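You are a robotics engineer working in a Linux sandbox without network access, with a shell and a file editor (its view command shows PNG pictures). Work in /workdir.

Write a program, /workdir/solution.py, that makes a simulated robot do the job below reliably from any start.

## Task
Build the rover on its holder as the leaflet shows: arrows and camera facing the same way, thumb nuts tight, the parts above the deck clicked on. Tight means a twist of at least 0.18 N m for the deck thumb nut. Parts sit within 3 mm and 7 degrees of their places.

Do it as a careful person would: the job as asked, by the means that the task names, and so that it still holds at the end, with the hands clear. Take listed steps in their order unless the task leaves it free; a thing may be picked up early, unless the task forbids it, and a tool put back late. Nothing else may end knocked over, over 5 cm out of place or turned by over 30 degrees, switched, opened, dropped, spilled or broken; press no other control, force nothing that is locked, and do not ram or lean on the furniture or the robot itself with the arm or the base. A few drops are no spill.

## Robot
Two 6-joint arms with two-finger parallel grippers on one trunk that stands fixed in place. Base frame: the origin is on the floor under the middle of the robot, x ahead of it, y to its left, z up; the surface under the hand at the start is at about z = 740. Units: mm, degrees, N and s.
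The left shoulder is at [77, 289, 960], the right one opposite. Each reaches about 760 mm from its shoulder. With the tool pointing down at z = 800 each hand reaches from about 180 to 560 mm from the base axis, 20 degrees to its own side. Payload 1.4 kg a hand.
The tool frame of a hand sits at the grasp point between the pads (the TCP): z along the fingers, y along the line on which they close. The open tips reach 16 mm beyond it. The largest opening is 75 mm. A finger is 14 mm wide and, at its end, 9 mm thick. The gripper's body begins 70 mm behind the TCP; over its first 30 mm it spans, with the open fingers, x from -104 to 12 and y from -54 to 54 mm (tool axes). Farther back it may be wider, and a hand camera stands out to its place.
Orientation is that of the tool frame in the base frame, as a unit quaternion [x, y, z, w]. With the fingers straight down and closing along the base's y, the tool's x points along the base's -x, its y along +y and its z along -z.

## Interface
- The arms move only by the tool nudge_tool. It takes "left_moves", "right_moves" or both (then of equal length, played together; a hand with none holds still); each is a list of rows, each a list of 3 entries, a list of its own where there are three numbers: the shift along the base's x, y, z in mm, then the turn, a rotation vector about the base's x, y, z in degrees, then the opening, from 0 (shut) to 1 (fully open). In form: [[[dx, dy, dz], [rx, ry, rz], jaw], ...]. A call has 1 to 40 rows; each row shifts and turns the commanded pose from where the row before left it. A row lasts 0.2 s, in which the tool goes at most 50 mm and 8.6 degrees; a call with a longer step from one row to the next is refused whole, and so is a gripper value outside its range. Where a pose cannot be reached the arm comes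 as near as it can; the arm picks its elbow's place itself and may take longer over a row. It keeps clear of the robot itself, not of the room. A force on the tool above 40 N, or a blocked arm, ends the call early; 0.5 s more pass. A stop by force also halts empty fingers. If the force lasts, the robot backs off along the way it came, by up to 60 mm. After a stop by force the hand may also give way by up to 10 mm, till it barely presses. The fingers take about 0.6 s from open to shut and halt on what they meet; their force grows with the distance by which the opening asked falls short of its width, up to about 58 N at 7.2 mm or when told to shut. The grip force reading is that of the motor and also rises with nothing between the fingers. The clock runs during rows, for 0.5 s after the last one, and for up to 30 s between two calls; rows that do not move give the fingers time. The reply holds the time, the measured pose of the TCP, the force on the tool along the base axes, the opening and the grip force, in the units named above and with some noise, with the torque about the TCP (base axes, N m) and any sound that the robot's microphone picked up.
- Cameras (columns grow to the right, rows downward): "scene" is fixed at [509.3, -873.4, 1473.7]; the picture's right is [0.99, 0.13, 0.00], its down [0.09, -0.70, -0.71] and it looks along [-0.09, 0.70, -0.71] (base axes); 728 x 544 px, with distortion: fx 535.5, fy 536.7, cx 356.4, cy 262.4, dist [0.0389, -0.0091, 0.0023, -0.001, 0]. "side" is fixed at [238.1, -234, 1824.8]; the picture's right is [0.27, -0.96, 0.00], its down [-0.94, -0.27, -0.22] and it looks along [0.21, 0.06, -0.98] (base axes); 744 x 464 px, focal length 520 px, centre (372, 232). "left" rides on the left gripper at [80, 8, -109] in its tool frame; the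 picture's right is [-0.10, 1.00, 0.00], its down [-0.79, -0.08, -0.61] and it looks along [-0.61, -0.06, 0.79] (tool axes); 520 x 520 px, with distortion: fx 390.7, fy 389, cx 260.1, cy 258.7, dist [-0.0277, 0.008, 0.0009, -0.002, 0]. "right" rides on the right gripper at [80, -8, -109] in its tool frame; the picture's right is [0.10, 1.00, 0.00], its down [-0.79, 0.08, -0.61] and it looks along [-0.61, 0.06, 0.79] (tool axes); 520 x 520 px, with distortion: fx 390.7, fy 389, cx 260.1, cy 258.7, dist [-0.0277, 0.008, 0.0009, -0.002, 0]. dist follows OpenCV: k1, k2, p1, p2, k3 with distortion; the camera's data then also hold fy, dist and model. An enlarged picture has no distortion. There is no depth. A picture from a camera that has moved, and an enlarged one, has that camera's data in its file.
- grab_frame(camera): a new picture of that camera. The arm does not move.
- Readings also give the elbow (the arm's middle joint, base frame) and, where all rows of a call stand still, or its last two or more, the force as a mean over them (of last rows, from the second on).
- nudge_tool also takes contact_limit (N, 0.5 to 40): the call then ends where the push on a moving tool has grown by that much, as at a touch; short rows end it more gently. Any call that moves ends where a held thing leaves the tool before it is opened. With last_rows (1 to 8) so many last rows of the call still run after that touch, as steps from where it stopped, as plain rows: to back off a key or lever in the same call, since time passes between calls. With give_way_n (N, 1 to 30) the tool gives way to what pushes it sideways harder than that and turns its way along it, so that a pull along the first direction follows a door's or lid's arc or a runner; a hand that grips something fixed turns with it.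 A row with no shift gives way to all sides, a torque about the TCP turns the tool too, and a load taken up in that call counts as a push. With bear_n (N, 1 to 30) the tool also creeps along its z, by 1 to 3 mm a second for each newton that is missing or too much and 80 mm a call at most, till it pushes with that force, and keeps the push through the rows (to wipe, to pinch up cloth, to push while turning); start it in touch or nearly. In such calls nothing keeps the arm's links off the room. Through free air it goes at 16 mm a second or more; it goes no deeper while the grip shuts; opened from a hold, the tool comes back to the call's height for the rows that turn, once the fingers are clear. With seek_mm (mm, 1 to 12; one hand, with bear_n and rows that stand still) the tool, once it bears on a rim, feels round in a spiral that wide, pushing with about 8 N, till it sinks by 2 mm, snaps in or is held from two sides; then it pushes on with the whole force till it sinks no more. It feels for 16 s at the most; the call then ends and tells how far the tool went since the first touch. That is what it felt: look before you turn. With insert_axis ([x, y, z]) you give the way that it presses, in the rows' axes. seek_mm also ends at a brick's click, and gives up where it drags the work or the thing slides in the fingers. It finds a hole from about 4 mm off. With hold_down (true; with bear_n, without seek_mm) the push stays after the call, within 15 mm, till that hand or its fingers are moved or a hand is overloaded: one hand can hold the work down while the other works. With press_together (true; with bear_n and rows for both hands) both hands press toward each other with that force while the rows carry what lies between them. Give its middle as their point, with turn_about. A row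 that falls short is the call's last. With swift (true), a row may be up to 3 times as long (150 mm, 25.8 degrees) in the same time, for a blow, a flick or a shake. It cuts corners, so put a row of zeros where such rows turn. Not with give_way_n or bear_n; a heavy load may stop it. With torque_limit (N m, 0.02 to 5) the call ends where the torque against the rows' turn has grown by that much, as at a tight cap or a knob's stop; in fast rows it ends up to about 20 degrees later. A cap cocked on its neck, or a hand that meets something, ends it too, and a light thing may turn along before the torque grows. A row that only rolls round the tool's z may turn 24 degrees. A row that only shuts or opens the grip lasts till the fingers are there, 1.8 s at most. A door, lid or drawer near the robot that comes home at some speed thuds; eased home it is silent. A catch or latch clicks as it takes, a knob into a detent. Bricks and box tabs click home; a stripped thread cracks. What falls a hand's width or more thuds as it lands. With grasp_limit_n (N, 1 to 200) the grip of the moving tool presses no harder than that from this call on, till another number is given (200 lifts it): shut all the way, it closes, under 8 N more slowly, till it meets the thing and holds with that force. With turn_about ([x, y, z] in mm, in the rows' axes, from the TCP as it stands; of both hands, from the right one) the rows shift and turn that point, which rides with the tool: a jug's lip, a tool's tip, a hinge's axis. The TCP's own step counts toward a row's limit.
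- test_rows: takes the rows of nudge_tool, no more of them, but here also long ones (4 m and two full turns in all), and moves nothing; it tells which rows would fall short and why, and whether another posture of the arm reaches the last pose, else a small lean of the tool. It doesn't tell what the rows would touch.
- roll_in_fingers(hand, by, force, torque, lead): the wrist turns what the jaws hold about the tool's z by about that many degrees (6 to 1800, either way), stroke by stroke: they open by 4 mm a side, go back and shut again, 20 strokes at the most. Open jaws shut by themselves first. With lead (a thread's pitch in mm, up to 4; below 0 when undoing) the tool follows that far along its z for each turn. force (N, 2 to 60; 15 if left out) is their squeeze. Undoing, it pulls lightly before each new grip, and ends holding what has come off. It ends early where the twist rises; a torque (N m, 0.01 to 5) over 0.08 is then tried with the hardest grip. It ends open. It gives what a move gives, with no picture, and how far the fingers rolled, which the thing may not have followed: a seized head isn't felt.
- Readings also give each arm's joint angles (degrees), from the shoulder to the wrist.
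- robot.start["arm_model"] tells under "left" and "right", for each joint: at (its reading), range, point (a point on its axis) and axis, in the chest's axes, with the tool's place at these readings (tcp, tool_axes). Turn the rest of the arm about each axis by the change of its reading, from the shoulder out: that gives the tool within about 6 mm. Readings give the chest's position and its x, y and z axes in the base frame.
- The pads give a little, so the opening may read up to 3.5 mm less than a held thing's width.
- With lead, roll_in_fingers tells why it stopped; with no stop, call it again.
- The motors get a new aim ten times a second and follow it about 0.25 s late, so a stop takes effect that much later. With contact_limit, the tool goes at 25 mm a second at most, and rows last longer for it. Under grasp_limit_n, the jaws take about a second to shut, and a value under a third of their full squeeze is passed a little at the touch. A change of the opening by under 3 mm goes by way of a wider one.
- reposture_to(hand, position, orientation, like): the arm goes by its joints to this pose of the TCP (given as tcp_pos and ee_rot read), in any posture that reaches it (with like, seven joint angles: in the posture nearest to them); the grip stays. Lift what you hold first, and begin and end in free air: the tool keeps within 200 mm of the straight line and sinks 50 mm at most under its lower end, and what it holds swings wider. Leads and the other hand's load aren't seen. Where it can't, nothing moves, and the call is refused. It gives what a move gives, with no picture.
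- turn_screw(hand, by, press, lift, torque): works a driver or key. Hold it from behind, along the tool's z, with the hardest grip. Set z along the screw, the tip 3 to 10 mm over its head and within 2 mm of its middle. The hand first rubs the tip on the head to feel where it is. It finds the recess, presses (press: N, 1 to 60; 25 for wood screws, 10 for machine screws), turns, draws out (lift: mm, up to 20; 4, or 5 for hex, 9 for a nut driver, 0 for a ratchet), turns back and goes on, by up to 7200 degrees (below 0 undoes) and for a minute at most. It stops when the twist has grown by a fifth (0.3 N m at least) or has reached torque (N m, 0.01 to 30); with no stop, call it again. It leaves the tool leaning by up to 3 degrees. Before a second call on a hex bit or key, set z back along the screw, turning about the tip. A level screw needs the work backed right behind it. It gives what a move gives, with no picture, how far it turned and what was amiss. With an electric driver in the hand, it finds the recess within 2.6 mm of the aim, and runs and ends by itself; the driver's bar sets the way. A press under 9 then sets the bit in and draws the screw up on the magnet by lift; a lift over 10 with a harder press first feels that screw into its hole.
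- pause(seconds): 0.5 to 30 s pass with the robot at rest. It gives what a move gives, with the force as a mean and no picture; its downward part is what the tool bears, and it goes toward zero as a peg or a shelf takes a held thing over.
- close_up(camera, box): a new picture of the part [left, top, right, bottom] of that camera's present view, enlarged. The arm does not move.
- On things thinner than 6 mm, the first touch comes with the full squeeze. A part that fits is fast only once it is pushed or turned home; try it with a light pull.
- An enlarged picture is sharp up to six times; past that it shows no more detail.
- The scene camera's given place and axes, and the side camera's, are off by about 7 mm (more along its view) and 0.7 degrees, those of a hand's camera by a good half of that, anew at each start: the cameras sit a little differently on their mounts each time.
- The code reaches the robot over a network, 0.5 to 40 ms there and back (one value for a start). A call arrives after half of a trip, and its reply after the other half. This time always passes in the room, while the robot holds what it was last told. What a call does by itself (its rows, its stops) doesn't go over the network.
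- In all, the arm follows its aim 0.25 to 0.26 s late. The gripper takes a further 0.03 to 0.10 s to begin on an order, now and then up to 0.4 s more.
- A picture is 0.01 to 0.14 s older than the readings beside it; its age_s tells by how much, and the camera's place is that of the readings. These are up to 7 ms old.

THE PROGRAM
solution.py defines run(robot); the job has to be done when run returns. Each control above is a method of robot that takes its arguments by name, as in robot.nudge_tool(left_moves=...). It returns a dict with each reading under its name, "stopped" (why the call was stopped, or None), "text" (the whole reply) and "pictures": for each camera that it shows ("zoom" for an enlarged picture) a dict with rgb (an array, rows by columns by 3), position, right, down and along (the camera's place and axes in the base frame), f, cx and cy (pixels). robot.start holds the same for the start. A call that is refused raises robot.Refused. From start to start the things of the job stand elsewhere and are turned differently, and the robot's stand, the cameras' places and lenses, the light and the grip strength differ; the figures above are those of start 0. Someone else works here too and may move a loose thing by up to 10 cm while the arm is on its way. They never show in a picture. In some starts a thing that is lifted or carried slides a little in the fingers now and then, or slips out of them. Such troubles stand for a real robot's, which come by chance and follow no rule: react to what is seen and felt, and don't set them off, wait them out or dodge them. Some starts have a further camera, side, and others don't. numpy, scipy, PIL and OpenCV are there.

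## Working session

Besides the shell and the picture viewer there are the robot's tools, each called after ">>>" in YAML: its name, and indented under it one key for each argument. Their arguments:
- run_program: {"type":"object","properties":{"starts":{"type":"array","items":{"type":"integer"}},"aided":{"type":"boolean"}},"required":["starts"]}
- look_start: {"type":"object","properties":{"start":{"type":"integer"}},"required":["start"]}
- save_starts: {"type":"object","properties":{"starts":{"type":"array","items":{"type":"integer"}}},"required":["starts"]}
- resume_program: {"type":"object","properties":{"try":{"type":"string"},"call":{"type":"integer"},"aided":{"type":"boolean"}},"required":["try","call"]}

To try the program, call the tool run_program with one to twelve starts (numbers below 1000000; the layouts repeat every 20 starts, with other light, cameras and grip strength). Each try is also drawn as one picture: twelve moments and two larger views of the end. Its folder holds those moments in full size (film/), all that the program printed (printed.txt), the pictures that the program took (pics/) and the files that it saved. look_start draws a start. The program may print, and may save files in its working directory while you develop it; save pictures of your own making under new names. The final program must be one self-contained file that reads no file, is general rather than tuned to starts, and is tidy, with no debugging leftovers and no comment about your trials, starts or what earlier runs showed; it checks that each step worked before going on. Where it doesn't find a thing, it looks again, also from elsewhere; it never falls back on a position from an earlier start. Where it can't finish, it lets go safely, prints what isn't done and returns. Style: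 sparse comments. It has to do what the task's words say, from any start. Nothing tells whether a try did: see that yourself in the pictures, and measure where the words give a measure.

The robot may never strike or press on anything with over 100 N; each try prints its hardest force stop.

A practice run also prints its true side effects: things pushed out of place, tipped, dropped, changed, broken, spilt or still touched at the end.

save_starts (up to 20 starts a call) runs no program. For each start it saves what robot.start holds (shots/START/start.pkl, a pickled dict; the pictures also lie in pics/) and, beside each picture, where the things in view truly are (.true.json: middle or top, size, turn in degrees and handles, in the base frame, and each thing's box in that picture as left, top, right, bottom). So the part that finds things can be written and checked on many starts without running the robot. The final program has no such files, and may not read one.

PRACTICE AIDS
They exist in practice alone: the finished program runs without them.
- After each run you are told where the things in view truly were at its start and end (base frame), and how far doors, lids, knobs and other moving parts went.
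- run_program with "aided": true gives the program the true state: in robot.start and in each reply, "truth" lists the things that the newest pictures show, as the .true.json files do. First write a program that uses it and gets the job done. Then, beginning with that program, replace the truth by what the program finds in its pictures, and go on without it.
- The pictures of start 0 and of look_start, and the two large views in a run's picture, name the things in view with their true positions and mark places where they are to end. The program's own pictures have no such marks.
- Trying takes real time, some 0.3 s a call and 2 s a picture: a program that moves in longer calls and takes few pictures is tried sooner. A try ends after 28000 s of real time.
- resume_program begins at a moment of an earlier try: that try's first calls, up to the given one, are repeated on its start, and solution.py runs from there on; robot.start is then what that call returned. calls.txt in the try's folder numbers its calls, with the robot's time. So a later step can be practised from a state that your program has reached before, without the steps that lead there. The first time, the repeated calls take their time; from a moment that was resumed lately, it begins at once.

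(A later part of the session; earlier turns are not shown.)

```bash
cd /workdir && cat src/25_parts.py src/30_fit.py src/35_table.py
```

```text
# ---------------------------------------------------------------- the kit

X_AXIS, Y_AXIS = np.eye(3)[:2]
Z_TO_Y = pose(R=spin(0, -90))
PLATE = 4.0
CHASSIS_TOP = TABLE + 30
STUDS = [spin(2, way)[:, 0] * 87 for way in (270, 30, 150)]
STUD_TOP = 53.3
DECK_TOP = 44.0
PINS = [(i * 22, 52 + j * 14) for i in (-1, 1) for j in (-1, 1)]


def plate(colour, arrow, thickness):
    """The six-sided plate of chassis and deck, its top at z = 0, its arrow pointing along -y."""
    rim = []
    for k in range(6):
        sides = spin(2, [90 + 60 * k, 150 + 60 * k])[:, :2, 0]
        corner = np.linalg.solve(sides, np.roll([95, 103], k) - 6.2)
        rim += list(corner + 6.2 * spin(2, np.linspace(90, 150, 4) + 60 * k)[:, :2, 0])
    return [Solid([[x, y, z] for x, y in rim for z in (0, -thickness)], colour),
            Mark([[-11, -arrow, 0.1], [11, -arrow, 0.1], [0, -arrow - 20, 0.1]], 'yellow')]


def pocket(T, hx, hy, height):
    walls = []
    for k, (a, b) in enumerate([(hx, hy), (hy, hx)] * 2):
        section = ((b, 0), (b + 2.65, 0), (b + 2.65, height), (b + 1.4, height), (b, height - 2.1))
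        wall = Solid([[x, y, z] for x in (-a - 2.65, a + 2.65) for y, z in section], 'blue')
        walls.append(wall.moved(T @ flat(0, 0, 0, 90 * k)))
    return walls


def peg(half, z0, z1, colour, at=(0, 0)):
    return Solid(np.vstack([square(half, half, z0, at), square(half, half, z1 - 2.4, at),
                            square(half - 1.2, half - 1.2, z1, at)]), colour)


def drive_pieces():
    def axle(y):
        return pose((-11, y, 12.45)) @ Z_TO_Y

    roller = lathe([(2.9, -8.5), (4.5, -3), (4.5, 3), (2.9, 8.5)], 'black', edges='outline', n=10)
    roller = roller.moved(pose((23.15, 0, 0), spin(0, 90)))
    spoke = block(4.7, 2.7, -2.9, 2.9, 'white', (20.7, 0), edges='outline')
    pieces = [block(22.4, 17.4, 0, 24.7, 'black', round_=1.5),
              lathe([(3.7, 17.4), (3.7, 27.8)], 'yellow', edges='walls', n=12).moved(axle(0)),
              lathe([(18.45, 27.8), (18.45, 46.9)], 'white', n=24).moved(axle(0))]
    for k in range(12):
        row = axle(32.9 if k % 2 else 42.9) @ flat(0, 0, 0, 30 * k)
        pieces += [roller.moved(row), spoke.moved(row @ flat(0, 0, 0, 30))]
    return pieces


def finger(side, gap):
    levels = ((15.4, -7.3, 2.75, 0.2, 2.5), (-11.2, -28.4, 7.6, 0.7, 4), (-58.5, -78, 27.1, 5.3, 10))
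    cuts = [[[x, side * (gap / 2 + y), z] for x, y in ((6.8, 0), (6.8, front), (back, inner), (back, outer))]
            for z, back, front, inner, outer in levels]
    return [Solid(cuts[k] + cuts[k + 1], 'black', 'walls') for k in (0, 1)]


@functools.lru_cache(maxsize=None)
def hand_shape(gap):
    """What a hand's camera sees of that hand."""
    return Shape(finger(-1, gap) + finger(1, gap) + [block(58, max(54, gap / 2 + 27), -100, -55, 'black', (-46, 0), edges='none')])


FINGER = Shape(finger(1, 0) + [block(7, 4.5, -20, 16, 'black', (0, 4.5))])
BODY = Shape([block(58, 54, -100, -58, 'black', (-46, 0)), lathe([(38, -100), (38, -205)], 'black', (-44, 0), n=8),
              block(45, 14, -116, -100, 'black', (30, 0)),
              block(13, 25, -26, 1, 'black').moved(pose((80, 0, -109), spin(1, -37.6)))])


class Kind:
    """A sort of thing: its shape, the ways down in which it can rest, and the turns that leave it the same or alike."""

    def __init__(self, name, pieces, downs=(-UP,), period=360, alike=0, two_ended=False):
        self.name, self.shape, self.period, self.alike = name, Shape(pieces), period, alike
        self.colour = pieces[0].colour
        self.downs = unit(downs)
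        self.twins = pose(R=spin(2, np.arange(0, 360, period or 15)))
        if two_ended:
            self.twins = np.vstack([self.twins, self.twins @ pose(2 * self.shape.centre, spin(0, 180))])

    def resting(self, down, x=0.0, y=0.0, yaw=0.0):
        """Its pose with its middle over a place on the table."""
        lean = np.cross(down, -UP)
        axis = unit(lean) if norm(lean) > 1e-6 else X_AXIS
        R = spin(2, yaw) @ Rotation.from_rotvec(axis * angle(down, -UP) * DEG).as_matrix()
        middle = R @ self.shape.centre
        return pose((x - middle[0], y - middle[1], TABLE - (self.shape.points @ R[2]).min()), R)


CHASSIS = Kind('chassis', plate('blue', 48, 5) + pocket(flat(0, -3.9, 0), 34, 17, 8) +
               [wall for k in range(3) for wall in pocket(flat(0, 0, 0, 120 * k) @ flat(0, 72.2, 0), 23.2, 18.3, 7.6)] +
               [lathe([(3, 0), (3, STUD_TOP - 3), (2.2, STUD_TOP)], 'steel', at[:2], n=16) for at in STUDS] +
               [Mark(ring(3.5, 0, (x, 30)), 'any') for x in (-52.5, 52.5)], alike=60)
DECK = Kind('deck', plate('white', 40, PLATE) + [Mark(ring(3.5, 0, at[:2]), 'any') for at in STUDS] +
            [peg(8, 0, 23, 'white', (0, -2)), peg(4.5, 0, 10, 'white', (50, -22))] +
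            [lathe([(3.55, 0), (3.55, 4)], 'yellow', at, n=16) for at in PINS] +
            [lathe([(1.6, 4), (1.6, 9.5), (0.9, 11)], 'yellow', at, n=12) for at in PINS], alike=60)
BATTERY = Kind('battery', [block(32.7, 15.85, 0, 24, 'green', round_=2.4), Mark(square(25.1, 11.1, 24.05), 'white')],
               (-UP, UP, Y_AXIS, -Y_AXIS, X_AXIS, -X_AXIS), 180)
DRIVE = Kind('wheel drive', drive_pieces(),
             ((0, -0.33, -0.94), (0, -0.33, 0.94), -Y_AXIS, Y_AXIS, (-0.94, -0.33, 0), (0.99, 0.1, 0)))
SPACER = Kind('spacer', [lathe([(8, 0), (8, 40)], 'yellow'), Mark(ring(3.55, 40), 'any'), Mark(ring(3.55, 0), 'any', -UP)],
              (-UP, X_AXIS), 0, two_ended=True)
NUT = Kind('thumb nut', [lathe([(13.75, 2), (13.75, 14.4)], 'black', edges='outline'),
                         lathe([(8, 0), (8, 2)], 'black', edges='none', n=12),
                         Mark(ring(4.75, 14.45), 'yellow'), Mark(ring(3.2, 14.45), 'any')], (-UP, UP, X_AXIS), 0)
BUTTON = Kind('stop button', [lathe([(15.05, 0), (15.05, 16.25)], 'yellow'),
                              lathe([(14.5, 19.8), (15.5, 20.8), (15.5, 26.7), (13.2, 28.8), (7.7, 30.4), (1, 31)], 'red',
                                    edges='outline')], (-UP, UP, X_AXIS), 0)
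BOARD = Kind('driver board', [block(28, 20, 0, 1.4, 'green'), block(9.7, 10, 1.4, 17.9, 'steel')] +
             [block(4, 7, 1.4, 7.7, 'white', (x, 0)) for x in (-22.1, 22.1)] +
             [block(11.3, 2, 1.4, 2.7, 'black', (0, y)) for y in (-15.5, 15.5)] +
             [Mark(ring(2.07, 1.4, (x, y - 52), 16), 'any') for x, y in PINS],
             (-UP, UP, (0, 0.86, 0.52), (0, -0.86, 0.52)), 180)
MAST = Kind('mast', [block(17, 17, 0, 30, 'grey', round_=2.9), block(8, 8, 28, 86.2, 'grey', round_=1.3),
                     peg(4.5, 86.2, 95.2, 'grey')], (-UP, X_AXIS, (0.98, 0, 0.19)), 90)
CAMERA = Kind('camera', [block(12.6, 12.6, 0, 16.8, 'black', round_=2), block(17, 8, 16.8, 46, 'black', (0, 2.4), 2),
                         lathe([(7, -13.5), (7, -5.6)], 'black', n=20).moved(pose((0, 0, 31.6)) @ Z_TO_Y)],
              (-UP, UP, X_AXIS, -X_AXIS, (0, 1, 0.07), -Y_AXIS), alike=180)
REST = Kind('wheel rest', [block(115, 20, 0, 20, 'wood')], period=180)
KIT = {BATTERY: 1, DRIVE: 3, SPACER: 3, NUT: 3, BUTTON: 1, BOARD: 1, MAST: 1, CAMERA: 1}
WEIGHTS = {BATTERY: 1.0, DRIVE: 0.9, DECK: 1.2, MAST: 0.4, CAMERA: 0.3}

# Where each part can be pinched: the point, the axis along which the fingers close, the width, and a cost.
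PINCHES = {
    BATTERY: [((0, 0, 18), Y_AXIS, 31.7, 0), ((0, 0, 12), Y_AXIS, 31.7, 0.1), ((0, 0, 18), X_AXIS, 65.4, 1.5),
              ((0, 0, 12), UP, 24, 0.2)],
    DRIVE: [((0, 7, 17.5), X_AXIS, 44.8, 0), ((0, -3, 17.5), X_AXIS, 44.8, 0.3), ((-11, 14.8, 17.5), Y_AXIS, 64.5, 0.7),
            ((-11, 37.9, 14), X_AXIS, 55, 1.0), ((4, 5, 12.35), UP, 24.7, 0.2)],
    SPACER: [((0, 0, 29), Y_AXIS, 16, 0), ((0, 0, 20), Y_AXIS, 16, 0.15), ((0, 0, 35), Y_AXIS, 16, 0.5)],
    DECK: [((0, -2, 11.5), X_AXIS, 16, 0), ((0, -2, 11.5), Y_AXIS, 16, 0)],
    NUT: [((0, 0, 10.5), Y_AXIS, 27.5, 0)],
    BUTTON: [((0, 0, 11), Y_AXIS, 30.5, 0), ((0, 0, 16), Y_AXIS, 30.5, 0.4), ((0, 0, 25), Y_AXIS, 31, 1.2)],
    BOARD: [((0, 0, 12.5), Y_AXIS, 20, 0), ((0, 0, 15), Y_AXIS, 20, 0.3), ((0, 0, 14), X_AXIS, 19.4, 0.4)],
    MAST: [((0, 0, 66), Y_AXIS, 16, 0), ((0, 0, 50), Y_AXIS, 16, 0.1), ((0, 0, 20), Y_AXIS, 34, 0.3)],
    CAMERA: [((0, 2.4, 30), X_AXIS, 34, 0), ((0, -1.5, 31.6), Y_AXIS, 23.9, 0.5)],
}


# ---------------------------------------------------------------- fitting shapes to pictures

def ramp(x, low, high):
    return np.clip((x - low) / (high - low), 0, 1)


def hues(rgb):
    """Red against green, green against blue, and brightness, all as logarithms."""
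    t = np.log(cv2.GaussianBlur(rgb.astype(np.float32), (0, 0), 0.8) + 8)
    return np.stack([t[..., 0] - t[..., 1], t[..., 1] - t[..., 2], t[..., 1]], -1)


def wood_hue(pictures):
    """The table's hues as one camera shows them."""
    h = np.vstack([hues(p['rgb'])[::4, ::4].reshape(-1, 3) for p in pictures])
    h = h[(h[:, 0] > 0.03) & (h[:, 0] < 0.3) & (h[:, 1] > 0.15) & (h[:, 1] < 0.5) & (h[:, 2] > 4.6)]
    return np.median(h, 0) if len(h) > 200 else np.array([0.13, 0.28, 5.2])


class View:
    """An undistorted picture, the camera's pose, its wood hues, and the (shape, pose) pairs that hide things in it."""

    def __init__(self, picture, T, wood, blockers=()):
        self.rgb, self.T, self.wood, self.blockers = picture['rgb'], T, wood, list(blockers)
        self.f = np.array([picture['f'], picture.get('fy', picture['f'])], float)
        self.c = np.array([picture['cx'], picture['cy']]) - 0.5
        self.size = np.array(self.rgb.shape[1::-1])

    def project(self, X):
        C = apply(inv(self.T), X)
        return C[..., :2] / np.maximum(C[..., 2:], 1.0) * self.f + self.c

    def rays(self, uv):
        d = (np.asarray(uv, float) - self.c) / self.f
        return np.concatenate([d, np.ones(d.shape[:-1] + (1,))], -1) @ self.T[:3, :3].T

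    def at_height(self, uv, z):
        d = self.rays(uv)
        return self.T[:3, 3] + d * ((z - self.T[2, 3]) / np.minimum(d[..., 2:], -1e-3))

    def scale(self, X):
        return self.f[0] / max(apply(inv(self.T), X)[2], 1.0)

    def inside(self, uv, margin=0):
        return np.all((uv >= margin) & (uv <= self.size - 1 - margin), -1)

    def hidden(self, X, blockers=(), grow=1.0):
        out = np.zeros(len(X), bool)
        for shape, T in self.blockers + list(blockers):
            back = inv(T)
            out |= shape.hides(apply(back, self.T[:3, 3]), apply(back, X), grow)
        return out

    def cover(self, items, grow=0):
        """The pixels that the (shape, pose) pairs take up."""
        mask = np.zeros(self.rgb.shape[:2], np.uint8)
        for shape, T in items:
            for solid in shape.solids:
                X = apply(T, solid.points)
                X = X[apply(inv(self.T), X)[:, 2] > 5]
                if len(X) > 2:
                    corners = self.project(X).clip(-9999, 9999).round().astype(np.int32)
                    cv2.fillConvexPoly(mask, cv2.convexHull(corners), 1)
        return cv2.dilate(mask, np.ones((2 * grow + 1,) * 2, np.uint8)) > 0

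    @functools.lru_cache(maxsize=5)
    def shares(self):
        """How far each pixel could be each of the colours, from 0 to 1."""
        a, b, light = np.moveaxis(hues(self.rgb) - self.wood.astype(np.float32), -1, 0)
        woody = (np.abs(a) < 0.07) & (np.abs(b) < 0.06) & (light > -0.6)
        light = light - (np.percentile(light[woody], 65) - 0.04 if woody.mean() > 0.08 else 0)
        green, blue, red = ramp(-a, 0.2, 0.32) * ramp(b, -0.25, -0.1), ramp(-b, 0.42, 0.55), ramp(a, 0.25, 0.45)
        yellow = ramp(b - 2 * a.clip(max=0), 0.15, 0.25) * ramp(b, -0.08, 0) * ramp(a, -0.25, -0.18) * (1 - red)
        plain = np.clip(1 - green - blue - red - yellow, 0, 1)
        dark, pale = ramp(-light, 0.6, 0.9), ramp(-b, 0.07, 0.15)
        wood = plain * (1 - pale) * (1 - dark)
        return np.array([
            wood, plain * np.maximum(dark, pale * ramp(-light, 0.15, 0.45)),
            plain * pale * ramp(light, -1.2, -0.9) * ramp(-light, -0.2, 0.05), plain * pale * ramp(light, -1.05, -0.65),
            plain - wood, green, blue, red, yellow, wood * ramp(b + a, 0.1, 0.16), np.ones_like(a)], np.float32)

    @functools.lru_cache(maxsize=6)
    def tones(self, blur):
        """The picture in a space where steps of hue count more than steps of shade."""
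        t = np.log(cv2.GaussianBlur(self.rgb.astype(np.float32), (0, 0), blur) + 40)
        return t @ np.array([[0.4, 1.1, -0.8], [0.4, -1.1, -0.8], [0.2, 0, 1.6]], np.float32)

    @functools.lru_cache(maxsize=3)
    def contrast(self, blur):
        """Edge strength from 0 to 1 in eight directions, widened by about blur pixels."""
        fine = max(0.8, blur / 3)
        t = self.tones(fine)
        gx, gy = (cv2.Sobel(t, cv2.CV_32F, *d, scale=fine / 3) for d in ((1, 0), (0, 1)))
        xx, xy, yy = (cv2.transform(product, np.ones((1, 3))) for product in (gx * gx, gx * gy, gy * gy))
        maps = []
        for c, s in spin(2, np.arange(8) * 22.5)[:, :2, 0].tolist():
            along = xx * (c * c) + xy * (2 * c * s) + yy * (s * s)
            share = along / (xx + yy + 1e-6)
            m = along / (along + 0.02) * share * share * share
            m = cv2.dilate(m, cv2.getStructuringElement(cv2.MORPH_ELLIPSE, (int(blur) | 1,) * 2))
            maps.append(cv2.GaussianBlur(m, (0, 0), blur / 2))
        return np.array(maps)


def look_up(image, uv):
    maps = uv.reshape(-1, 2).astype(np.float32)
    pad = -len(maps) % 256
    maps = np.vstack([maps, np.zeros((pad, 2), np.float32)]).reshape(-1, 256, 2)
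    out = cv2.remap(image, maps, None, cv2.INTER_LINEAR, borderMode=cv2.BORDER_REPLICATE)
    return out.reshape((-1,) + image.shape[2:])[:uv.size // 2].reshape(uv.shape[:-1] + image.shape[2:])


def pick_pixels(view, maps, which, uv):
    u, v = (np.clip(uv[..., i].round().astype(int), 0, view.size[i] - 1) for i in (0, 1))
    return maps[which, v, u]


def edge_points(view, shape, T, count=300, blockers=(), margin=3):
    """Points on the visible edges: place in the shape, pixel, outward normal in the picture, colour."""
    eye = apply(inv(T), view.T[:3, 3])
    E = shape.edges
    front = np.einsum('ij,ikj->ik', eye - E[:, 0], E[:, 2:]) > 0
    use = np.nonzero((front[:, 0] != front[:, 1]) | (front.all(1) & shape.sharp))[0]
    ends = view.project(apply(T, E[use, :2].reshape(-1, 3))).reshape(-1, 2, 2)
    lengths = norm(np.diff(ends.clip(-100, view.size + 100), axis=1)[:, 0]) + 1e-6
    total = np.cumsum(lengths)
    s = np.arange(0.5, total[-1], max(2.0, total[-1] / (2 * count))) if len(use) else np.zeros(0)
    k = np.searchsorted(total, s)
    X = E[use[k], 1] + (E[use[k], 0] - E[use[k], 1]) * ((total[k] - s) / lengths[k])[:, None]
    uv = view.project(apply(T, X))
    keep = np.nonzero(view.inside(uv, margin))[0]
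    keep = keep[~view.hidden(apply(T, X[keep]), blockers)]
    keep = keep[~shape.hides(eye, X[keep])]
    k, X, uv = k[keep], X[keep], uv[keep]
    normal = unit((ends[k, 1] - ends[k, 0])[:, ::-1] * [1, -1])
    outward = np.sum(normal * (uv - view.project(apply(T, shape.middles[use[k]]))), 1)
    return X, uv, normal * np.where(outward < 0, -1, 1)[:, None], shape.colours[use[k]]


def face_points(view, shape, T, fineness=10):
    """Points on the faces turned to the camera: place in the world, colour, and the area in mm2 that each shows."""
    spacing = shape.radius / fineness
    X, normals, colours = shape.skin(spacing)
    eye = apply(inv(T), view.T[:3, 3])
    facing = np.sum(normals * unit(eye - X), 1)
    keep = np.nonzero((facing > 0.05) & (colours != COLOURS.index('any')))[0]
    keep = keep[~shape.hides(eye, X[keep])]
    return apply(T, X[keep]), colours[keep], facing[keep] * spacing ** 2


def find_edges(view, uv, normal, colours, reach):
    """The offset along each normal to the likeliest edge within reach, and how clear that edge is."""
    step = max(0.5, reach / 12)
    blur = 0.8 if step < 1.2 else 1.6
    s = np.arange(-int((reach + 2) / step), int((reach + 2) / step) + 1) * step
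    line = uv[:, None] + s[:, None] * normal[:, None]
    side = normal[:, None, ::-1] * [1, -1]
    tones = view.tones(blur)
    g = norm(sum(look_up(tones, line + k * side + normal[:, None] * blur) -
                 look_up(tones, line + k * side - normal[:, None] * blur) for k in (-2, 0, 2)) / 3)
    peak = np.zeros_like(g, bool)
    peak[:, 1:-1] = (g[:, 1:-1] >= g[:, :-2]) & (g[:, 1:-1] > g[:, 2:])
    within = pick_pixels(view, view.shares(), colours[:, None], line - 2 * normal[:, None])
    clear = g * g / (g * g + 0.012) * peak * view.inside(line, 1) * (0.3 + 0.7 * within)
    best = np.argmax(clear * np.sqrt(g) * np.exp(-(s / reach) ** 2), 1).clip(1, len(s) - 2)
    a, b, c = (g[np.arange(len(g)), best + k] for k in (-1, 0, 1))
    fine = np.clip((a - c) / np.minimum(2 * (a - 2 * b + c), -1e-6), -0.5, 0.5)
    return s[best] + fine * step, clear[np.arange(len(g)), best]


def pixel_slopes(view, T, X, normal):
    """How the points move along their normals as the pose twists (in its own axes)."""
    M = inv(view.T) @ T
    C = apply(M, X)
    n = normal * view.f
    d = (np.c_[n, -np.sum(n * C[:, :2], 1) / C[:, 2]] / C[:, 2:]) @ M[:3, :3]
    return np.c_[d, np.cross(X, d) * DEG]


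def information(T, shift, turn, axes=np.eye(3), about=(0, 0, 0)):
    """Prior on a twist of T, from the spreads of its shift (of the point about) and its turn along the given axes."""
    R = axes.T @ T[:3, :3]
    A = np.block([[R, R @ np.cross(np.asarray(about, float), np.eye(3)) * DEG], [np.zeros((3, 3)), R]])
    A = A / np.r_[np.broadcast_to(shift, 3), np.broadcast_to(turn, 3)][:, None]
    return A.T @ A


class Fit:
    """A fitted pose, the picture's information on it, and the shares of its edges found, colours matched, faces seen."""

    def __init__(self, view, shape, T, blockers=(), info=np.zeros((6, 6)), found=0.0):
        self.T, self.info, self.found = T, info, found
        X, colours, area = face_points(view, shape, T)
        uv = view.project(X)
        shown = area * (view.inside(uv) & ~view.hidden(X, blockers))
        self.area = shown.sum()
        self.seen = self.area / max(area.sum(), 1)
        self.match = shown @ pick_pixels(view, view.shares(), colours, uv) / max(self.area, 1)
        self.wooden = shown @ pick_pixels(view, view.shares(), 0, uv) / max(self.area, 1)
        self.score = self.found * self.match


def refine(view, shape, T, prior, centre=None, blockers=(), reaches=(8, 5, 4, 3, 2.5), count=300):
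    """Pull the shape's edges onto those in the view; prior is the information on a twist away from centre."""
    centre = T if centre is None else centre
    for reach in reaches:
        X, uv, normal, colours = edge_points(view, shape, T, count, blockers)
        if len(X) < 8:
            return Fit(view, shape, T, blockers)
        offset, clear = find_edges(view, uv, normal, colours, reach)
        J = pixel_slopes(view, T, X, normal)
        away, step = pose_twist(inv(centre) @ T), np.zeros(6)
        for width in np.array([1, 0.6, 0.4, 0.3]) * reach + 0.3:
            w = clear * min(1, 40 / len(X)) / (1 + ((offset - J @ step) / width) ** 2) ** 2 / (0.4 + 0.08 * reach) ** 2
            info = J.T @ (J * w[:, None])
            step = np.linalg.solve(info + prior, J.T @ (w * offset) - prior @ away)
        T = T @ twist_pose(step)
    near = np.abs(offset - J @ step) < np.clip(0.4 * view.scale(T[:3, 3]), 1.0, 2.0)
    return Fit(view, shape, T, blockers, info, np.mean(np.minimum(2 * clear, 1) * near))


def slide(view, shape, poses, span, taken=(), level=True):
    """Shift each pose by up to span mm to where colours and edges suit best; gives the poses, the best first."""
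    scale = view.scale(apply(poses[0], shape.centre))
    step = int(np.clip(max(span * scale / 16, shape.radius * scale / 50), 1, 8))
    n = max(1, int(span * scale / step))
    g = np.arange(-n, n + 1) * step
    blank = view.cover(view.blockers + list(taken))[::step, ::step]

    def windows(maps, unknown):
        maps = np.pad(np.where(blank, np.float32(unknown), maps[:, ::step, ::step]),
                      [(0, 0)] + [(2 * n + 1, 2 * n + 1)] * 2, constant_values=unknown)
        return np.lib.stride_tricks.sliding_window_view(maps, (2 * n + 1,) * 2, (1, 2))

    def gather(maps, which, uv, weights):
        u, v = np.clip(np.round(uv / step).astype(int) + n + 1, 0, np.array(maps.shape[2:0:-1]) - 1).T
        return np.einsum('i,ijk->jk', (weights / weights.sum()).astype(np.float32), maps[which, v, u])

    shares, edges = windows(view.shares(), 0.45), windows(view.contrast(min(2 * step, 8)), 0.1)
    bare = View(dict(rgb=view.rgb, f=view.f[0], fy=view.f[1], cx=view.c[0] + 0.5, cy=view.c[1] + 0.5), view.T, view.wood)
    results = []
    for T in poses:
        X, colours, area = face_points(view, shape, T, 7)
        _, uv, normal, _ = edge_points(bare, shape, T, 100, margin=-span * scale)
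        if len(uv) < 8 or not len(X):
            continue
        which = np.round(np.arctan2(normal[:, 1], normal[:, 0]) * 8 / np.pi).astype(int) % 8
        score = gather(edges, which, uv, np.ones(len(uv))) + gather(shares, colours, view.project(X), area)
        score *= 1 - 0.03 * (g[:, None] ** 2 + g ** 2) / (span * scale) ** 2
        j, i = np.unravel_index(np.argmax(score), score.shape)
        middle = apply(T, shape.centre)
        across = view.T[:3, :3] @ [g[i], g[j], 0] / view.scale(middle)
        moved = view.at_height(view.project(middle + across), middle[2]) - middle if level else across
        results.append((score[j, i], shifted(T, moved)))
    return [T for _, T in sorted(results, key=lambda r: -r[0])] or list(poses)


# ---------------------------------------------------------------- what lies on the table

CELL = 3.0
GRID = np.stack(np.meshgrid(np.arange(120, 900, CELL), np.arange(-880, 620, CELL), indexing='ij'), -1)
SHOULDERS = np.array([[60, 300], [60, -300]])
IN_REACH = norm(GRID[:, :, None] - SHOULDERS).min(-1) < 800


def disc(radius):
    return cv2.getStructuringElement(cv2.MORPH_ELLIPSE, (2 * int(radius / CELL) + 1,) * 2)


def regions(mask, least):
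    """The connected parts of a map that cover at least so many mm2, the largest first."""
    _, labels, stats, _ = cv2.connectedComponentsWithStats(mask.astype(np.uint8))
    return [labels == k for k in np.argsort(-stats[:, 4]) if k and stats[k, 4] * CELL ** 2 >= least]


def on_map(layer, xy):
    index = np.clip(np.round((np.asarray(xy)[..., :2] - GRID[0, 0]) / CELL), 0, np.array(layer.shape) - 1).astype(int)
    return layer[index[..., 0], index[..., 1]]


class Map:
    """The colours that the views show on a level plane, leaving out what the known (shape, pose) pairs cover."""

    def __init__(self, views, known=(), z=TABLE):
        X = np.concatenate([GRID, np.full(GRID.shape[:2] + (1,), z)], -1)
        self.count = np.zeros(GRID.shape[:2], np.float32)
        total = np.zeros((len(COLOURS),) + GRID.shape[:2], np.float32)
        self.bare = np.zeros(GRID.shape[:2], bool)
        for view in views:
            uv = view.project(X)
            use = view.inside(uv, 2) & (norm(X - view.T[:3, 3]) < 2.2 * (view.T[2, 3] - z))
            u, v = uv[use].round().astype(int).T
            shown = ~(view.cover(view.blockers, 8) | view.cover(known, int(4 * view.f[0] / (view.T[2, 3] - z))))[v, u]
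            use[use] = shown
            shares = view.shares()[:, v[shown], u[shown]]
            total[:, use] += shares
            self.count[use] += 1
            self.bare[use] |= shares[0] > 0.6
        self.share = dict(zip(COLOURS, total / np.maximum(self.count, 1)))
        wood = cv2.morphologyEx(self.bare.astype(np.uint8), cv2.MORPH_OPEN, disc(12))
        self.table = np.zeros_like(wood)
        if wood.any():
            cv2.fillConvexPoly(self.table, cv2.convexHull(cv2.findNonZero(wood)), 1)
        self.table = self.table > 0
        self.covered = (self.count > 0) & ~self.bare & (cv2.erode(self.table.astype(np.uint8), disc(6)) > 0)

    def plates(self, colour):
        """The likeliest middles of a plate of this colour, the best first."""
        share = np.where(self.count > 0, 2 * self.share[colour] * self.table - 1, 0).astype(np.float32)
        inner, outer = (cv2.filter2D(share, -1, disc(r).astype(np.float32)) for r in (95, 135))
        score = (inner - 0.8 * (outer - inner).clip(0)) / disc(95).sum() * IN_REACH
        places = []
        while score.max() > 0.05 and len(places) < 3:
            places.append(GRID[np.unravel_index(np.argmax(score), score.shape)])
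            score[norm(GRID - places[-1]) < 120] = 0
        return places

    def fixtures(self):
        """The large things that aren't parts, such as the leaflet."""
        whole = cv2.morphologyEx(self.covered.astype(np.uint8), cv2.MORPH_CLOSE, disc(6))
        core = cv2.morphologyEx(whole, cv2.MORPH_OPEN, disc(42))
        return (cv2.morphologyEx(whole, cv2.MORPH_OPEN, disc(9)) & cv2.dilate(core, disc(30))) > 0

    def spots(self, within):
        """The middles of the small unexplained patches, each with its area and the colours seen there."""
        odd = (self.count > 0) & (self.share['wood'] + self.share['blue'] < 0.55) & within & IN_REACH
        odd = odd.astype(np.uint8)
        odd = cv2.morphologyEx(cv2.morphologyEx(odd, cv2.MORPH_CLOSE, disc(3)), cv2.MORPH_OPEN, disc(3))
        return [(GRID[patch].mean(0), patch.sum() * CELL ** 2, {c: self.share[c][patch].mean() for c in COLOURS})
                for patch in regions(odd, 110)]


def best_views(views, point, radius, taken=()):
    """The views that show the surroundings of a point, the clearest first."""
    X = point + np.vstack([ring(radius, 0, n=8), ring(radius / 2, radius / 2, n=4)])
    marks = [np.mean(v.inside(v.project(X), 3) & ~v.hidden(X, taken, 3)) for v in views]
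    worth = [m ** 4 / norm(v.T[:3, 3] - point) for m, v in zip(marks, views)]
    return [views[k] for k in np.argsort(worth)[::-1] if marks[k] > 0.4]


def clearance(kind, T):
    return apply(T, kind.shape.points)[:, 2].min() - TABLE


def lying(kind, T):
    """What is known of a thing's pose from its lying on the table."""
    loose = kind is DRIVE or T[2, 2] < 0.99 or kind is not CHASSIS and clearance(kind, T) > 12
    return information(T, (8, 8, 6 if loose else 1.2), (10, 10, 12) if loose else (1, 1, 12), about=kind.shape.centre)


def postures(kind, place, fallen, floor):
    """Lists of poses in which a thing may lie at a place, the likeliest list first."""
    def turned(down, lift=0.0):
        period = kind.period if abs(down[2]) == 1 else 360
        yaws = np.arange(0, period or 1, 6 if kind.shape.radius > 80 else 15)
        return [shifted(kind.resting(unit(down), *place[:2], yaw), (floor - TABLE + lift) * UP) for yaw in yaws]

    yield turned(kind.downs[0], CHASSIS_TOP - 5 - TABLE if kind is CHASSIS else 0)
    if kind is DRIVE:
        yield [T for x in (-0.5, 0, 0.5) for y in (-0.65, -0.3, 0.05) for T in turned([x, y, -1.01], 3)]
    if fallen:
        yield from map(turned, kind.downs[1:])


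def search(view, kind, place, span, taken=(), fallen=False, floor=TABLE):
    """The best Fit of a thing of this kind that lies within span mm of a place."""
    best = None
    for poses in postures(kind, place, fallen, floor):
        fits = [settle(view, kind, T, taken) for T in slide(view, kind.shape, poses, span, taken)[:2 + len(poses) // 70]]
        best = max(fits + [best] * bool(best), key=lambda fit: fit.score)
        if kind is DRIVE and (best.score < 0.2 or best.score > 0.72) and not fallen:
            break
    return right_way_round(view, kind, best, taken)


def right_way_round(view, kind, fit, taken):
    """The best of the Fits that a thing which looks much alike from several sides allows."""
    turns = range(kind.alike, 360, kind.alike) if kind.alike else ()
    fit = max([fit] + [settle(view, kind, fit.T @ flat(0, 0, 0, yaw), taken) for yaw in turns], key=lambda f: f.score)
    return settle(view, kind, by_arrow(view, kind, fit.T), taken) if kind in (CHASSIS, DECK) else fit


def by_arrow(view, kind, T):
    """A plate's pose, turned by sixths until its arrow is where the view shows yellow."""
    corners = kind.shape.pieces[1].points
    poses = T @ pose(R=spin(2, np.arange(0, 360, 60)))
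    uv = view.project(apply(poses, (corners + 2 * corners.mean(0)) / 3).reshape(-1, 3))
    yellow = (pick_pixels(view, view.shares(), COLOURS.index('yellow'), uv) * view.inside(uv)).reshape(6, -1).mean(1)
    return poses[np.argmax(yellow)] if yellow.max() > yellow[0] + 0.5 else T


def grounded(kind, T):
    """The pose moved onto the table, unless it seems to lie on something else."""
    drop = clearance(kind, T)
    return T if drop > (0 if kind is DRIVE else 9) else shifted(T, -drop * UP)


def settle(view, kind, T, taken=()):
    first = np.clip(0.12 * kind.shape.radius * view.scale(T[:3, 3]), 5, 16)
    return refine(view, kind.shape, T, lying(kind, T), blockers=taken, reaches=np.geomspace(first, 2.5, 6))


def gain(fit):
    return fit.area * (2 * fit.match - 1) * fit.found


def convincing(fit):
    return fit.found > 0.55 and fit.match > 0.66 and fit.seen > 0.45


def confirming(fit):
    """Less will do for a thing that is already known to be there."""
    return fit.found > 0.5 and fit.match > 0.6 and fit.seen > (0.12 if fit.found > 0.68 else 0.35)
```

```bash
cd /workdir && cat tools/digest.py; ls runs | tail -12; python3 tools/digest.py 036_start121 036_start129 | cut -c1-230
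```

```text
# one line per attempt: what happened
import sys,re
for run in sys.argv[1:]:
    print('#####',run); cur=None; out=[]
    for l in open(f'/workdir/runs/{run}/say.txt'):
        w=l.split()
        if len(w)<2: continue
        if w[1]=='==':
            m=re.match(r'(\d+) == (.*?) \[(.*?)\] (\w)\w+ (.*)',l); r=m.group(5).split()
            t=r[-2] if r[-1] in('True','False') else r[-1]
            out.append(f"\n{m.group(1)} t{float(t):.0f} {m.group(2).replace('wheel ','').replace('thumb ','').replace('driver ','').replace('stop ','')} {m.group(4)}"+(f" s{r[1][0]} c{float(r[2]):.1f} {float(r[3]):.0f}/{float(r[4]):.0f}" if r[0]=='seat' else '')+(' HALF' if r[-1]=='True' else '')+':')
        elif w[1]=='at' and w[2]=='grasp': out.append('g')
        elif w[1]=='at': out.append('v')
        elif w[1] in('closed',): out.append(f' C{float(w[2]):.0f} ')
        elif w[1]=='hold': out.append('h')
        elif w[1]=='rub': out.append('r')
        elif w[1]=='seek': out.append('S')
        elif w[1]=='seated': out.append('!')
        elif w[1]=='pull': out.append(f'p{float(w[2]):.0f}')
        elif w[1]=='regrip': out.append('o')
        elif w[1]=='tighten': out.append('t')
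        elif w[1]=='hunt': out.append('?')
        elif w[1]=='inspect': out.append('' if out and out[-1] in('',' I') else ' I')
        elif w[1]=='moving': out.append('m')
        elif w[1] in('LOST','gone','NOT','FAILED','refused'): out.append(' '+w[1]+('('+w[2][:6]+')' if len(w)>2 and w[1] in('gone','NOT') else '')+' ')
        elif 'TEXT' in l:
            t=l.split('TEXT')[1].strip()
            out.append('*' if 'snap' in t else 'T' if 'twist' in t or 'torque' in t else '' if 'seek' in t or 'sank' in t or 'felt' in t else '<'+t[:28]+'>')
    print(''.join(out).strip())
035_start112
035_start118
036_start120
036_start121
036_start122
036_start124
036_start125
036_start128
036_start129
036_start134
036_start135
036_start136
##### 036_start121
mmmmmm
69 t119 battery r s0 c1.3 22/22:gggg C-1 hvh!
91 t181 drive l s1 c0.8 5/15:gg C-1 hvSh!
112 t230 drive l sN c1.7 19/19:gggg C-1 <stopped in row 6 (left hand)> LOST ?
127 t250 drive l sN c1.7 19/19:ggg C-1 hv
143 t280 drive r s2 c0.6 19/0:gg C-1 hvh!
161 t314 drive l sN c2.7 28/27:ggg C-1 hv
180 t343 drive r s0 c1.2 34/15:gg<stopped in row 1 (right hand> C2 hvh!
199 t375 spacer r s0 c0.3 1/0:ggg C-2 hvvvh!vhvvvh!vhvvvh!vhv<the right tool went since th>Svhvvvh!vhhv
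261 t496 spacer r s0 c0.2 0/0:gg C-2 hvvvh!
280 t528 spacer r s1 c0.7 14/15:ggg
289 t541 spacer r s1 c1.0 16/15:gg C-1 hv<the right tool went since th>Svhvvvh!
316 t607 spacer l s2 c1.6 30/30:mmmggmg C-2 hvvvvmhvvvvhvvvvhvSh!vhv<the left tool went since the>Sh! I
376 t715 deck r s0 c0.3 1/0:gg C-1 hvvh!
397 t752 nut r s0 c0.6 1/0:gg C-2 hvp0ooooooooooTtttt
476 t1007 nut l sN c1.6 8/8:ggg C-1 hv
494 t1039 nut r s1 c0.4 0/0:gg C-1 hvp1oooTttttoooooTttttoTttttTttttttt
586 t1299 nut r sN c5.5 44/45:gg C-2 hv
600 t1325 nut r s2 c1.6 15/15:gg C-1 hvp8vhvp8vhv<the right tool went since th>Sp8vhhv<the right tool went since th>Sp9vhv<the right tool went since th>Sp17vhv
669 t1514 nut r s2 c1.9 15/15:gggg C-1 hv<the right tool went since th>S<stopped in row 5 (right hand>p6vhv<the right tool went since th>Sp19vhvp8vhv<the right tool went since th>Sp7vhv<the right tool went since th>Sp8vhv
743 t1706 nut r s2 c2.9 22/22:gg C-1 hvp0oTttttoTttttoTttttoTttttooTttttoTttttoTttttooTttttoTtttttt
873 t2017 button r s0 c1.1 8/8:gg C-2 hvvvvvvv*h!p1
899 t2066 board r s0 c1.7 23/22:gg C-1 hv*h!<heard: pop>p8vhv*Sh!p0
929 t2108 mast r s0 c0.8 22/22:gg C-1 hv<the right tool went since th>Svhv<the right tool went since th>Svhv<the right tool went since th>Svhvvv*h!p1
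969 t2213 camera r sN c3.7 53/52:gg C1 hv
984 t2238 camera r s0 c0.1 8/8:gg C-1 hv*h!p-0 I
##### 036_start129
59 t120 aside board r:gg C-1 hv
75 t175 battery r s0 c2.0 30/30:ggg C-1 hvh!
94 t204 drive l s1 c0.8 5/15:gg C-1 <stopped in row 10 (left hand> LOST ?
108 t230 drive l sN c2.0 19/19:ggg C-1 hv
124 t264 drive l s1 c0.8 4/15:gg C-1 hvh!
141 t293 drive l sN c5.1 33/57:gg C-0 hv
155 t317 drive r s2 c0.9 19/0:ggg C-1 hvh!
179 t359 drag drive l:
188 t373 drag drive l:
197 t389 drag drive l:
206 t407 drag drive l:
216 t423 drag drive l:
225 t436 drag drive l:
234 t455 drag drive l:
244 t472 drag drive l: LOST ??
258 t506 drive l sN c4.8 45/35:ggg C0 hv
274 t541 drive r s0 c1.3 34/15:ggg C-0 hv<the right tool went since th>Svhvh!
304 t605 spacer r s0 c0.2 1/0:gg C-2 hvvvh!vhv<the right tool went since th>Svhvvvh!vhvvvh!vhvvvh!vhv
362 t712 spacer r s0 c0.2 0/0:gg C-2 hvvvh!vhvSh!vhvvvh!vhvvvh!vhvSh!vhhv
425 t837 spacer r s0 c0.2 0/0:gg C-2 hv<the right tool went since th>Svhvvvh!
450 t891 spacer r s1 c0.3 0/0:gggg C-1 hv<the right tool went since th>Svhvvvh!vhv<the right tool went since th>Svhvvvh!vhvvvh!vhhv
512 t1019 spacer r s1 c0.2 0/0:gg C-2 hvvvh!vhv<the right tool went since th>Svhvvvh!vhv<the right tool went since th>Svhvvvh!vhv
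566 t1136 spacer r s1 c0.2 0/0:ggg C-2 hv<the right tool went since th>Svhv<the right tool went since th>Svhvvvh!
599 t1222 spacer l s2 c1.6 31/30:gg C-1 hvvvvhvvvvhvvvvhv<the left tool went since the>Svhvvvh! I
645 t1312 deck r s0 c0.3 1/0:gg C-1 <stopped in row 9 (right hand> LOST ?
661 t1341 deck r s0 c0.3 1/0:gg C-1 hvvh!
680 t1377 nut r s0 c1.1 7/8: LOST ?? gone(thumb) ?
689 t1401 nut l sN c1.1 0/0:gg C-1 hv
705 t1432 nut r s0 c0.4 0/0:ggg C-2 hvp0oTttttoTttttoTttttoTttttoTttttoTttttoTttttoTttttoTttttttttttt
835 t1734 drag nut l:
844 t1752 drag nut l:
853 t1775 drag nut l:
863 t1793 drag nut l:
872 t1810 drag nut l:
881 t1828 drag nut l:
891 t1844 drag nut l:
900 t1862 nut l sN c1.1 0/0:gggg C-2 hv
919 t1889 nut r s1 c0.5 0/0:gg C-2 hvp7vhvp0oTttttoTttttoTttttoTttttoTttttoTttttoTttttoTttttoTttttTtttttttt
1060 t2216 drag nut l:
1069 t2234 nut r sN c3.0 7/8:g
1076 t2254 nut r sN c3.7 23/22:gggg
1088 t2274 nut l sN c3.9 17/15:gg C-2 hv
1104 t2307 nut r s2 c1.6 15/15:gg C-2 hvp7vhv<the right tool went since th>Sp9vhv<the right tool went since th>Sp8vhv<the right tool went since th>Sp6vhvp7vhv
1173 t2501 nut r s2 c2.7 22/22:gg C-1 hvp1oTttttoTttttoTttttoTttttoTttttoTttttoTttttoTttttoTttttoTttttoTtttttttttt
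1317 t2812 button r sN c2.9 38/38:gg C-2 hv
1331 t2841 button r s0 c0.4 0/0:ggg C-2 hvvvvvvvv*h!p1
1360 t2889 board r s0 c0.4 0/0:ggg C-2 hv<the right tool went since th>Svhv*h!p0
1388 t2947 mast r s0 c1.6 30/30:gg C-1 hv<the right tool went since th>Svhv<the right tool went since th>Svhv<the right tool went since th>Svhv<the right tool went since th>Svhv*Sh!p1
1433 t3081 camera r sN c1.5 23/22:gg C1 hv
1447 t3102 camera r s0 c0.1 8/8:gg C-1 hv<the right tool went since th>Svhv<the right tool went since th>Svhv<the right tool went since th>Svhv*h!p-0 I
```

```bash
cd /workdir && cat tools/zs.py tools/calls.py tools/aims.py tools/show.py; ls dev
```

```text
# zs.py run:n[:k] ... zoomed overlays of the k-th item (default all) around the first item
from harness import *
from dv import mont
def crop(run,n,k=None,px=390,plain=False):
    v,items=getview(run,n); its=[i for _,i in items if i]; its=its if k is None else [its[k]]
    if its:
        sh,T=its[0]; c=v.project(apply(T,sh.centre)); h=np.clip(1.25*sh.radius*v.scale(apply(T,sh.centre)),40,260)
    else: c=np.array([260,260.]); h=260
    s=px/(2*h); M=np.array([[s,0,px/2-s*c[0]],[0,s,px/2-s*c[1]]]); im=cv2.warpAffine(v.rgb,M,(px,px),flags=cv2.INTER_CUBIC)
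    im=(255*(im/255)**.75).astype('u1')
    for sh,T in [] if plain else its:
        for p in edge_points(v,sh,T,500)[1]*s+M[:,2]: cv2.circle(im,tuple(p.round().astype(int).tolist()),1,(255,0,255),-1 if px>450 else 0) if 0 else im.__setitem__((int(np.clip(round(p[1]),0,px-1)),int(np.clip(round(p[0]),0,px-1))),(255,0,255))
    return im
if __name__=='__main__':
    ims=[];lab=[];px=int(os.environ.get('S',390))
    for a in sys.argv[1:]:
        w=a.split(':'); run=w[0] if '_' in w[0] else sorted(d for d in os.listdir('runs') if d.endswith('_start'+w[0]))[-1]
        ims.append(crop(run,w[1],int(w[2]) if len(w)>2 and w[2]!='p' else None,px,w[-1]=='p')); lab.append(a)
    mont(ims,'v/a.png',min(len(ims),1600//px),labels=lab)
from harness import *
for n,k,kw,r in load(f'runs/{sys.argv[1]}/calls.pkl'):
    if int(sys.argv[2])<=n<=int(sys.argv[3]) and k!='close_up':
        h=[x for x in kw if 'moves' in x]; a=h[0][:-6] if h else kw.get('hand'); R=np.array([x[0]+x[1] for x in kw[h[0]]]) if h else np.zeros((0,6))
        print(n,k[:5],a[0],len(R),fmt(R.sum(0)),r[a+'_tcp_pos'],np.delete(r[a+'_joint angles'],2),r[a+'_contact_force'],r[a+'_finger_gap'],r['time'])
        if len(sys.argv)>4: print(r['text'][:int(sys.argv[4])])
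from harness import *
def replay(run):
    cmd={}; out=[]
    for n,k,kw,r in load(f'/workdir/runs/{run}/calls.pkl'):
        if k=='reposture_to': a=kw['hand']; cmd[a]=pose(kw['position'],Rotation.from_quat(kw['orientation']).as_matrix()); prev=cmd[a]; last=None
        elif k=='nudge_tool':
            a=[x for x in kw if 'moves' in x][0][:-6]; T=cmd[a]; Ts=[T]
            for s,t,j in kw[a+'_moves']: T=pose(T[:3,3]+s,Rotation.from_rotvec(np.array(t)*DEG).as_matrix()@T[:3,:3]); Ts.append(T)
            cmd[a]=T
        else: continue
        side=1 if a=='right' else -1
        p=r[a+'_tcp_pos']; q0=np.delete(r[a+'_joint angles'],2); q=solve(side,pose(p,chain(side,q0)[2][:3,:3]))
        out.append(dict(n=n,k=k,a=a,side=side,aim=solve(side,cmd[a]),q=q,F=np.array(r[a+'_contact_force']),gap=r[a+'_finger_gap'],p=np.array(p),r=r,kw=kw,aims=solve(side,np.array(Ts)) if k=='nudge_tool' else None))
    return out
if __name__=='__main__':
    for o in replay(sys.argv[1]):
        if int(sys.argv[2])<=o['n']<=int(sys.argv[3]):
            print(o['n'],o['a'][0],len(o['aims'])-1 if o['aims'] is not None else 'R',fmt(o['p']),'q',fmt(o['q']),'aim-q',fmt(o['aim']-o['q']),'F',fmt(o['F']),o['gap'])
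            if len(sys.argv)>4: print('     fr',fmt(friction(o['side'],o['q'])),'G',fmt(own_weight(o['side'],o['q'])))
from harness import *
from dv import ov,mont,overlay
run=sys.argv[1]; ims=[]; lab=[]; size=int(os.environ.get('S',520))
for n in sys.argv[2:]:
    v,items=getview(run,n); it=[i for _,i in items if i]
    ims.append(ov(v,it[:1] if os.environ.get('Z') else it,size) if it else v.rgb); lab.append(items[0][0][:60])
mont(ims,'v/a.png',min(len(ims),1600//size),labels=lab)
cal2.pkl
collect.py
d.py
drift.py
e.py
f.py
fake.py
fitp.py
fric.py
ident.py
models.py
plans.py
stock.py
t.py
worlds.py
```

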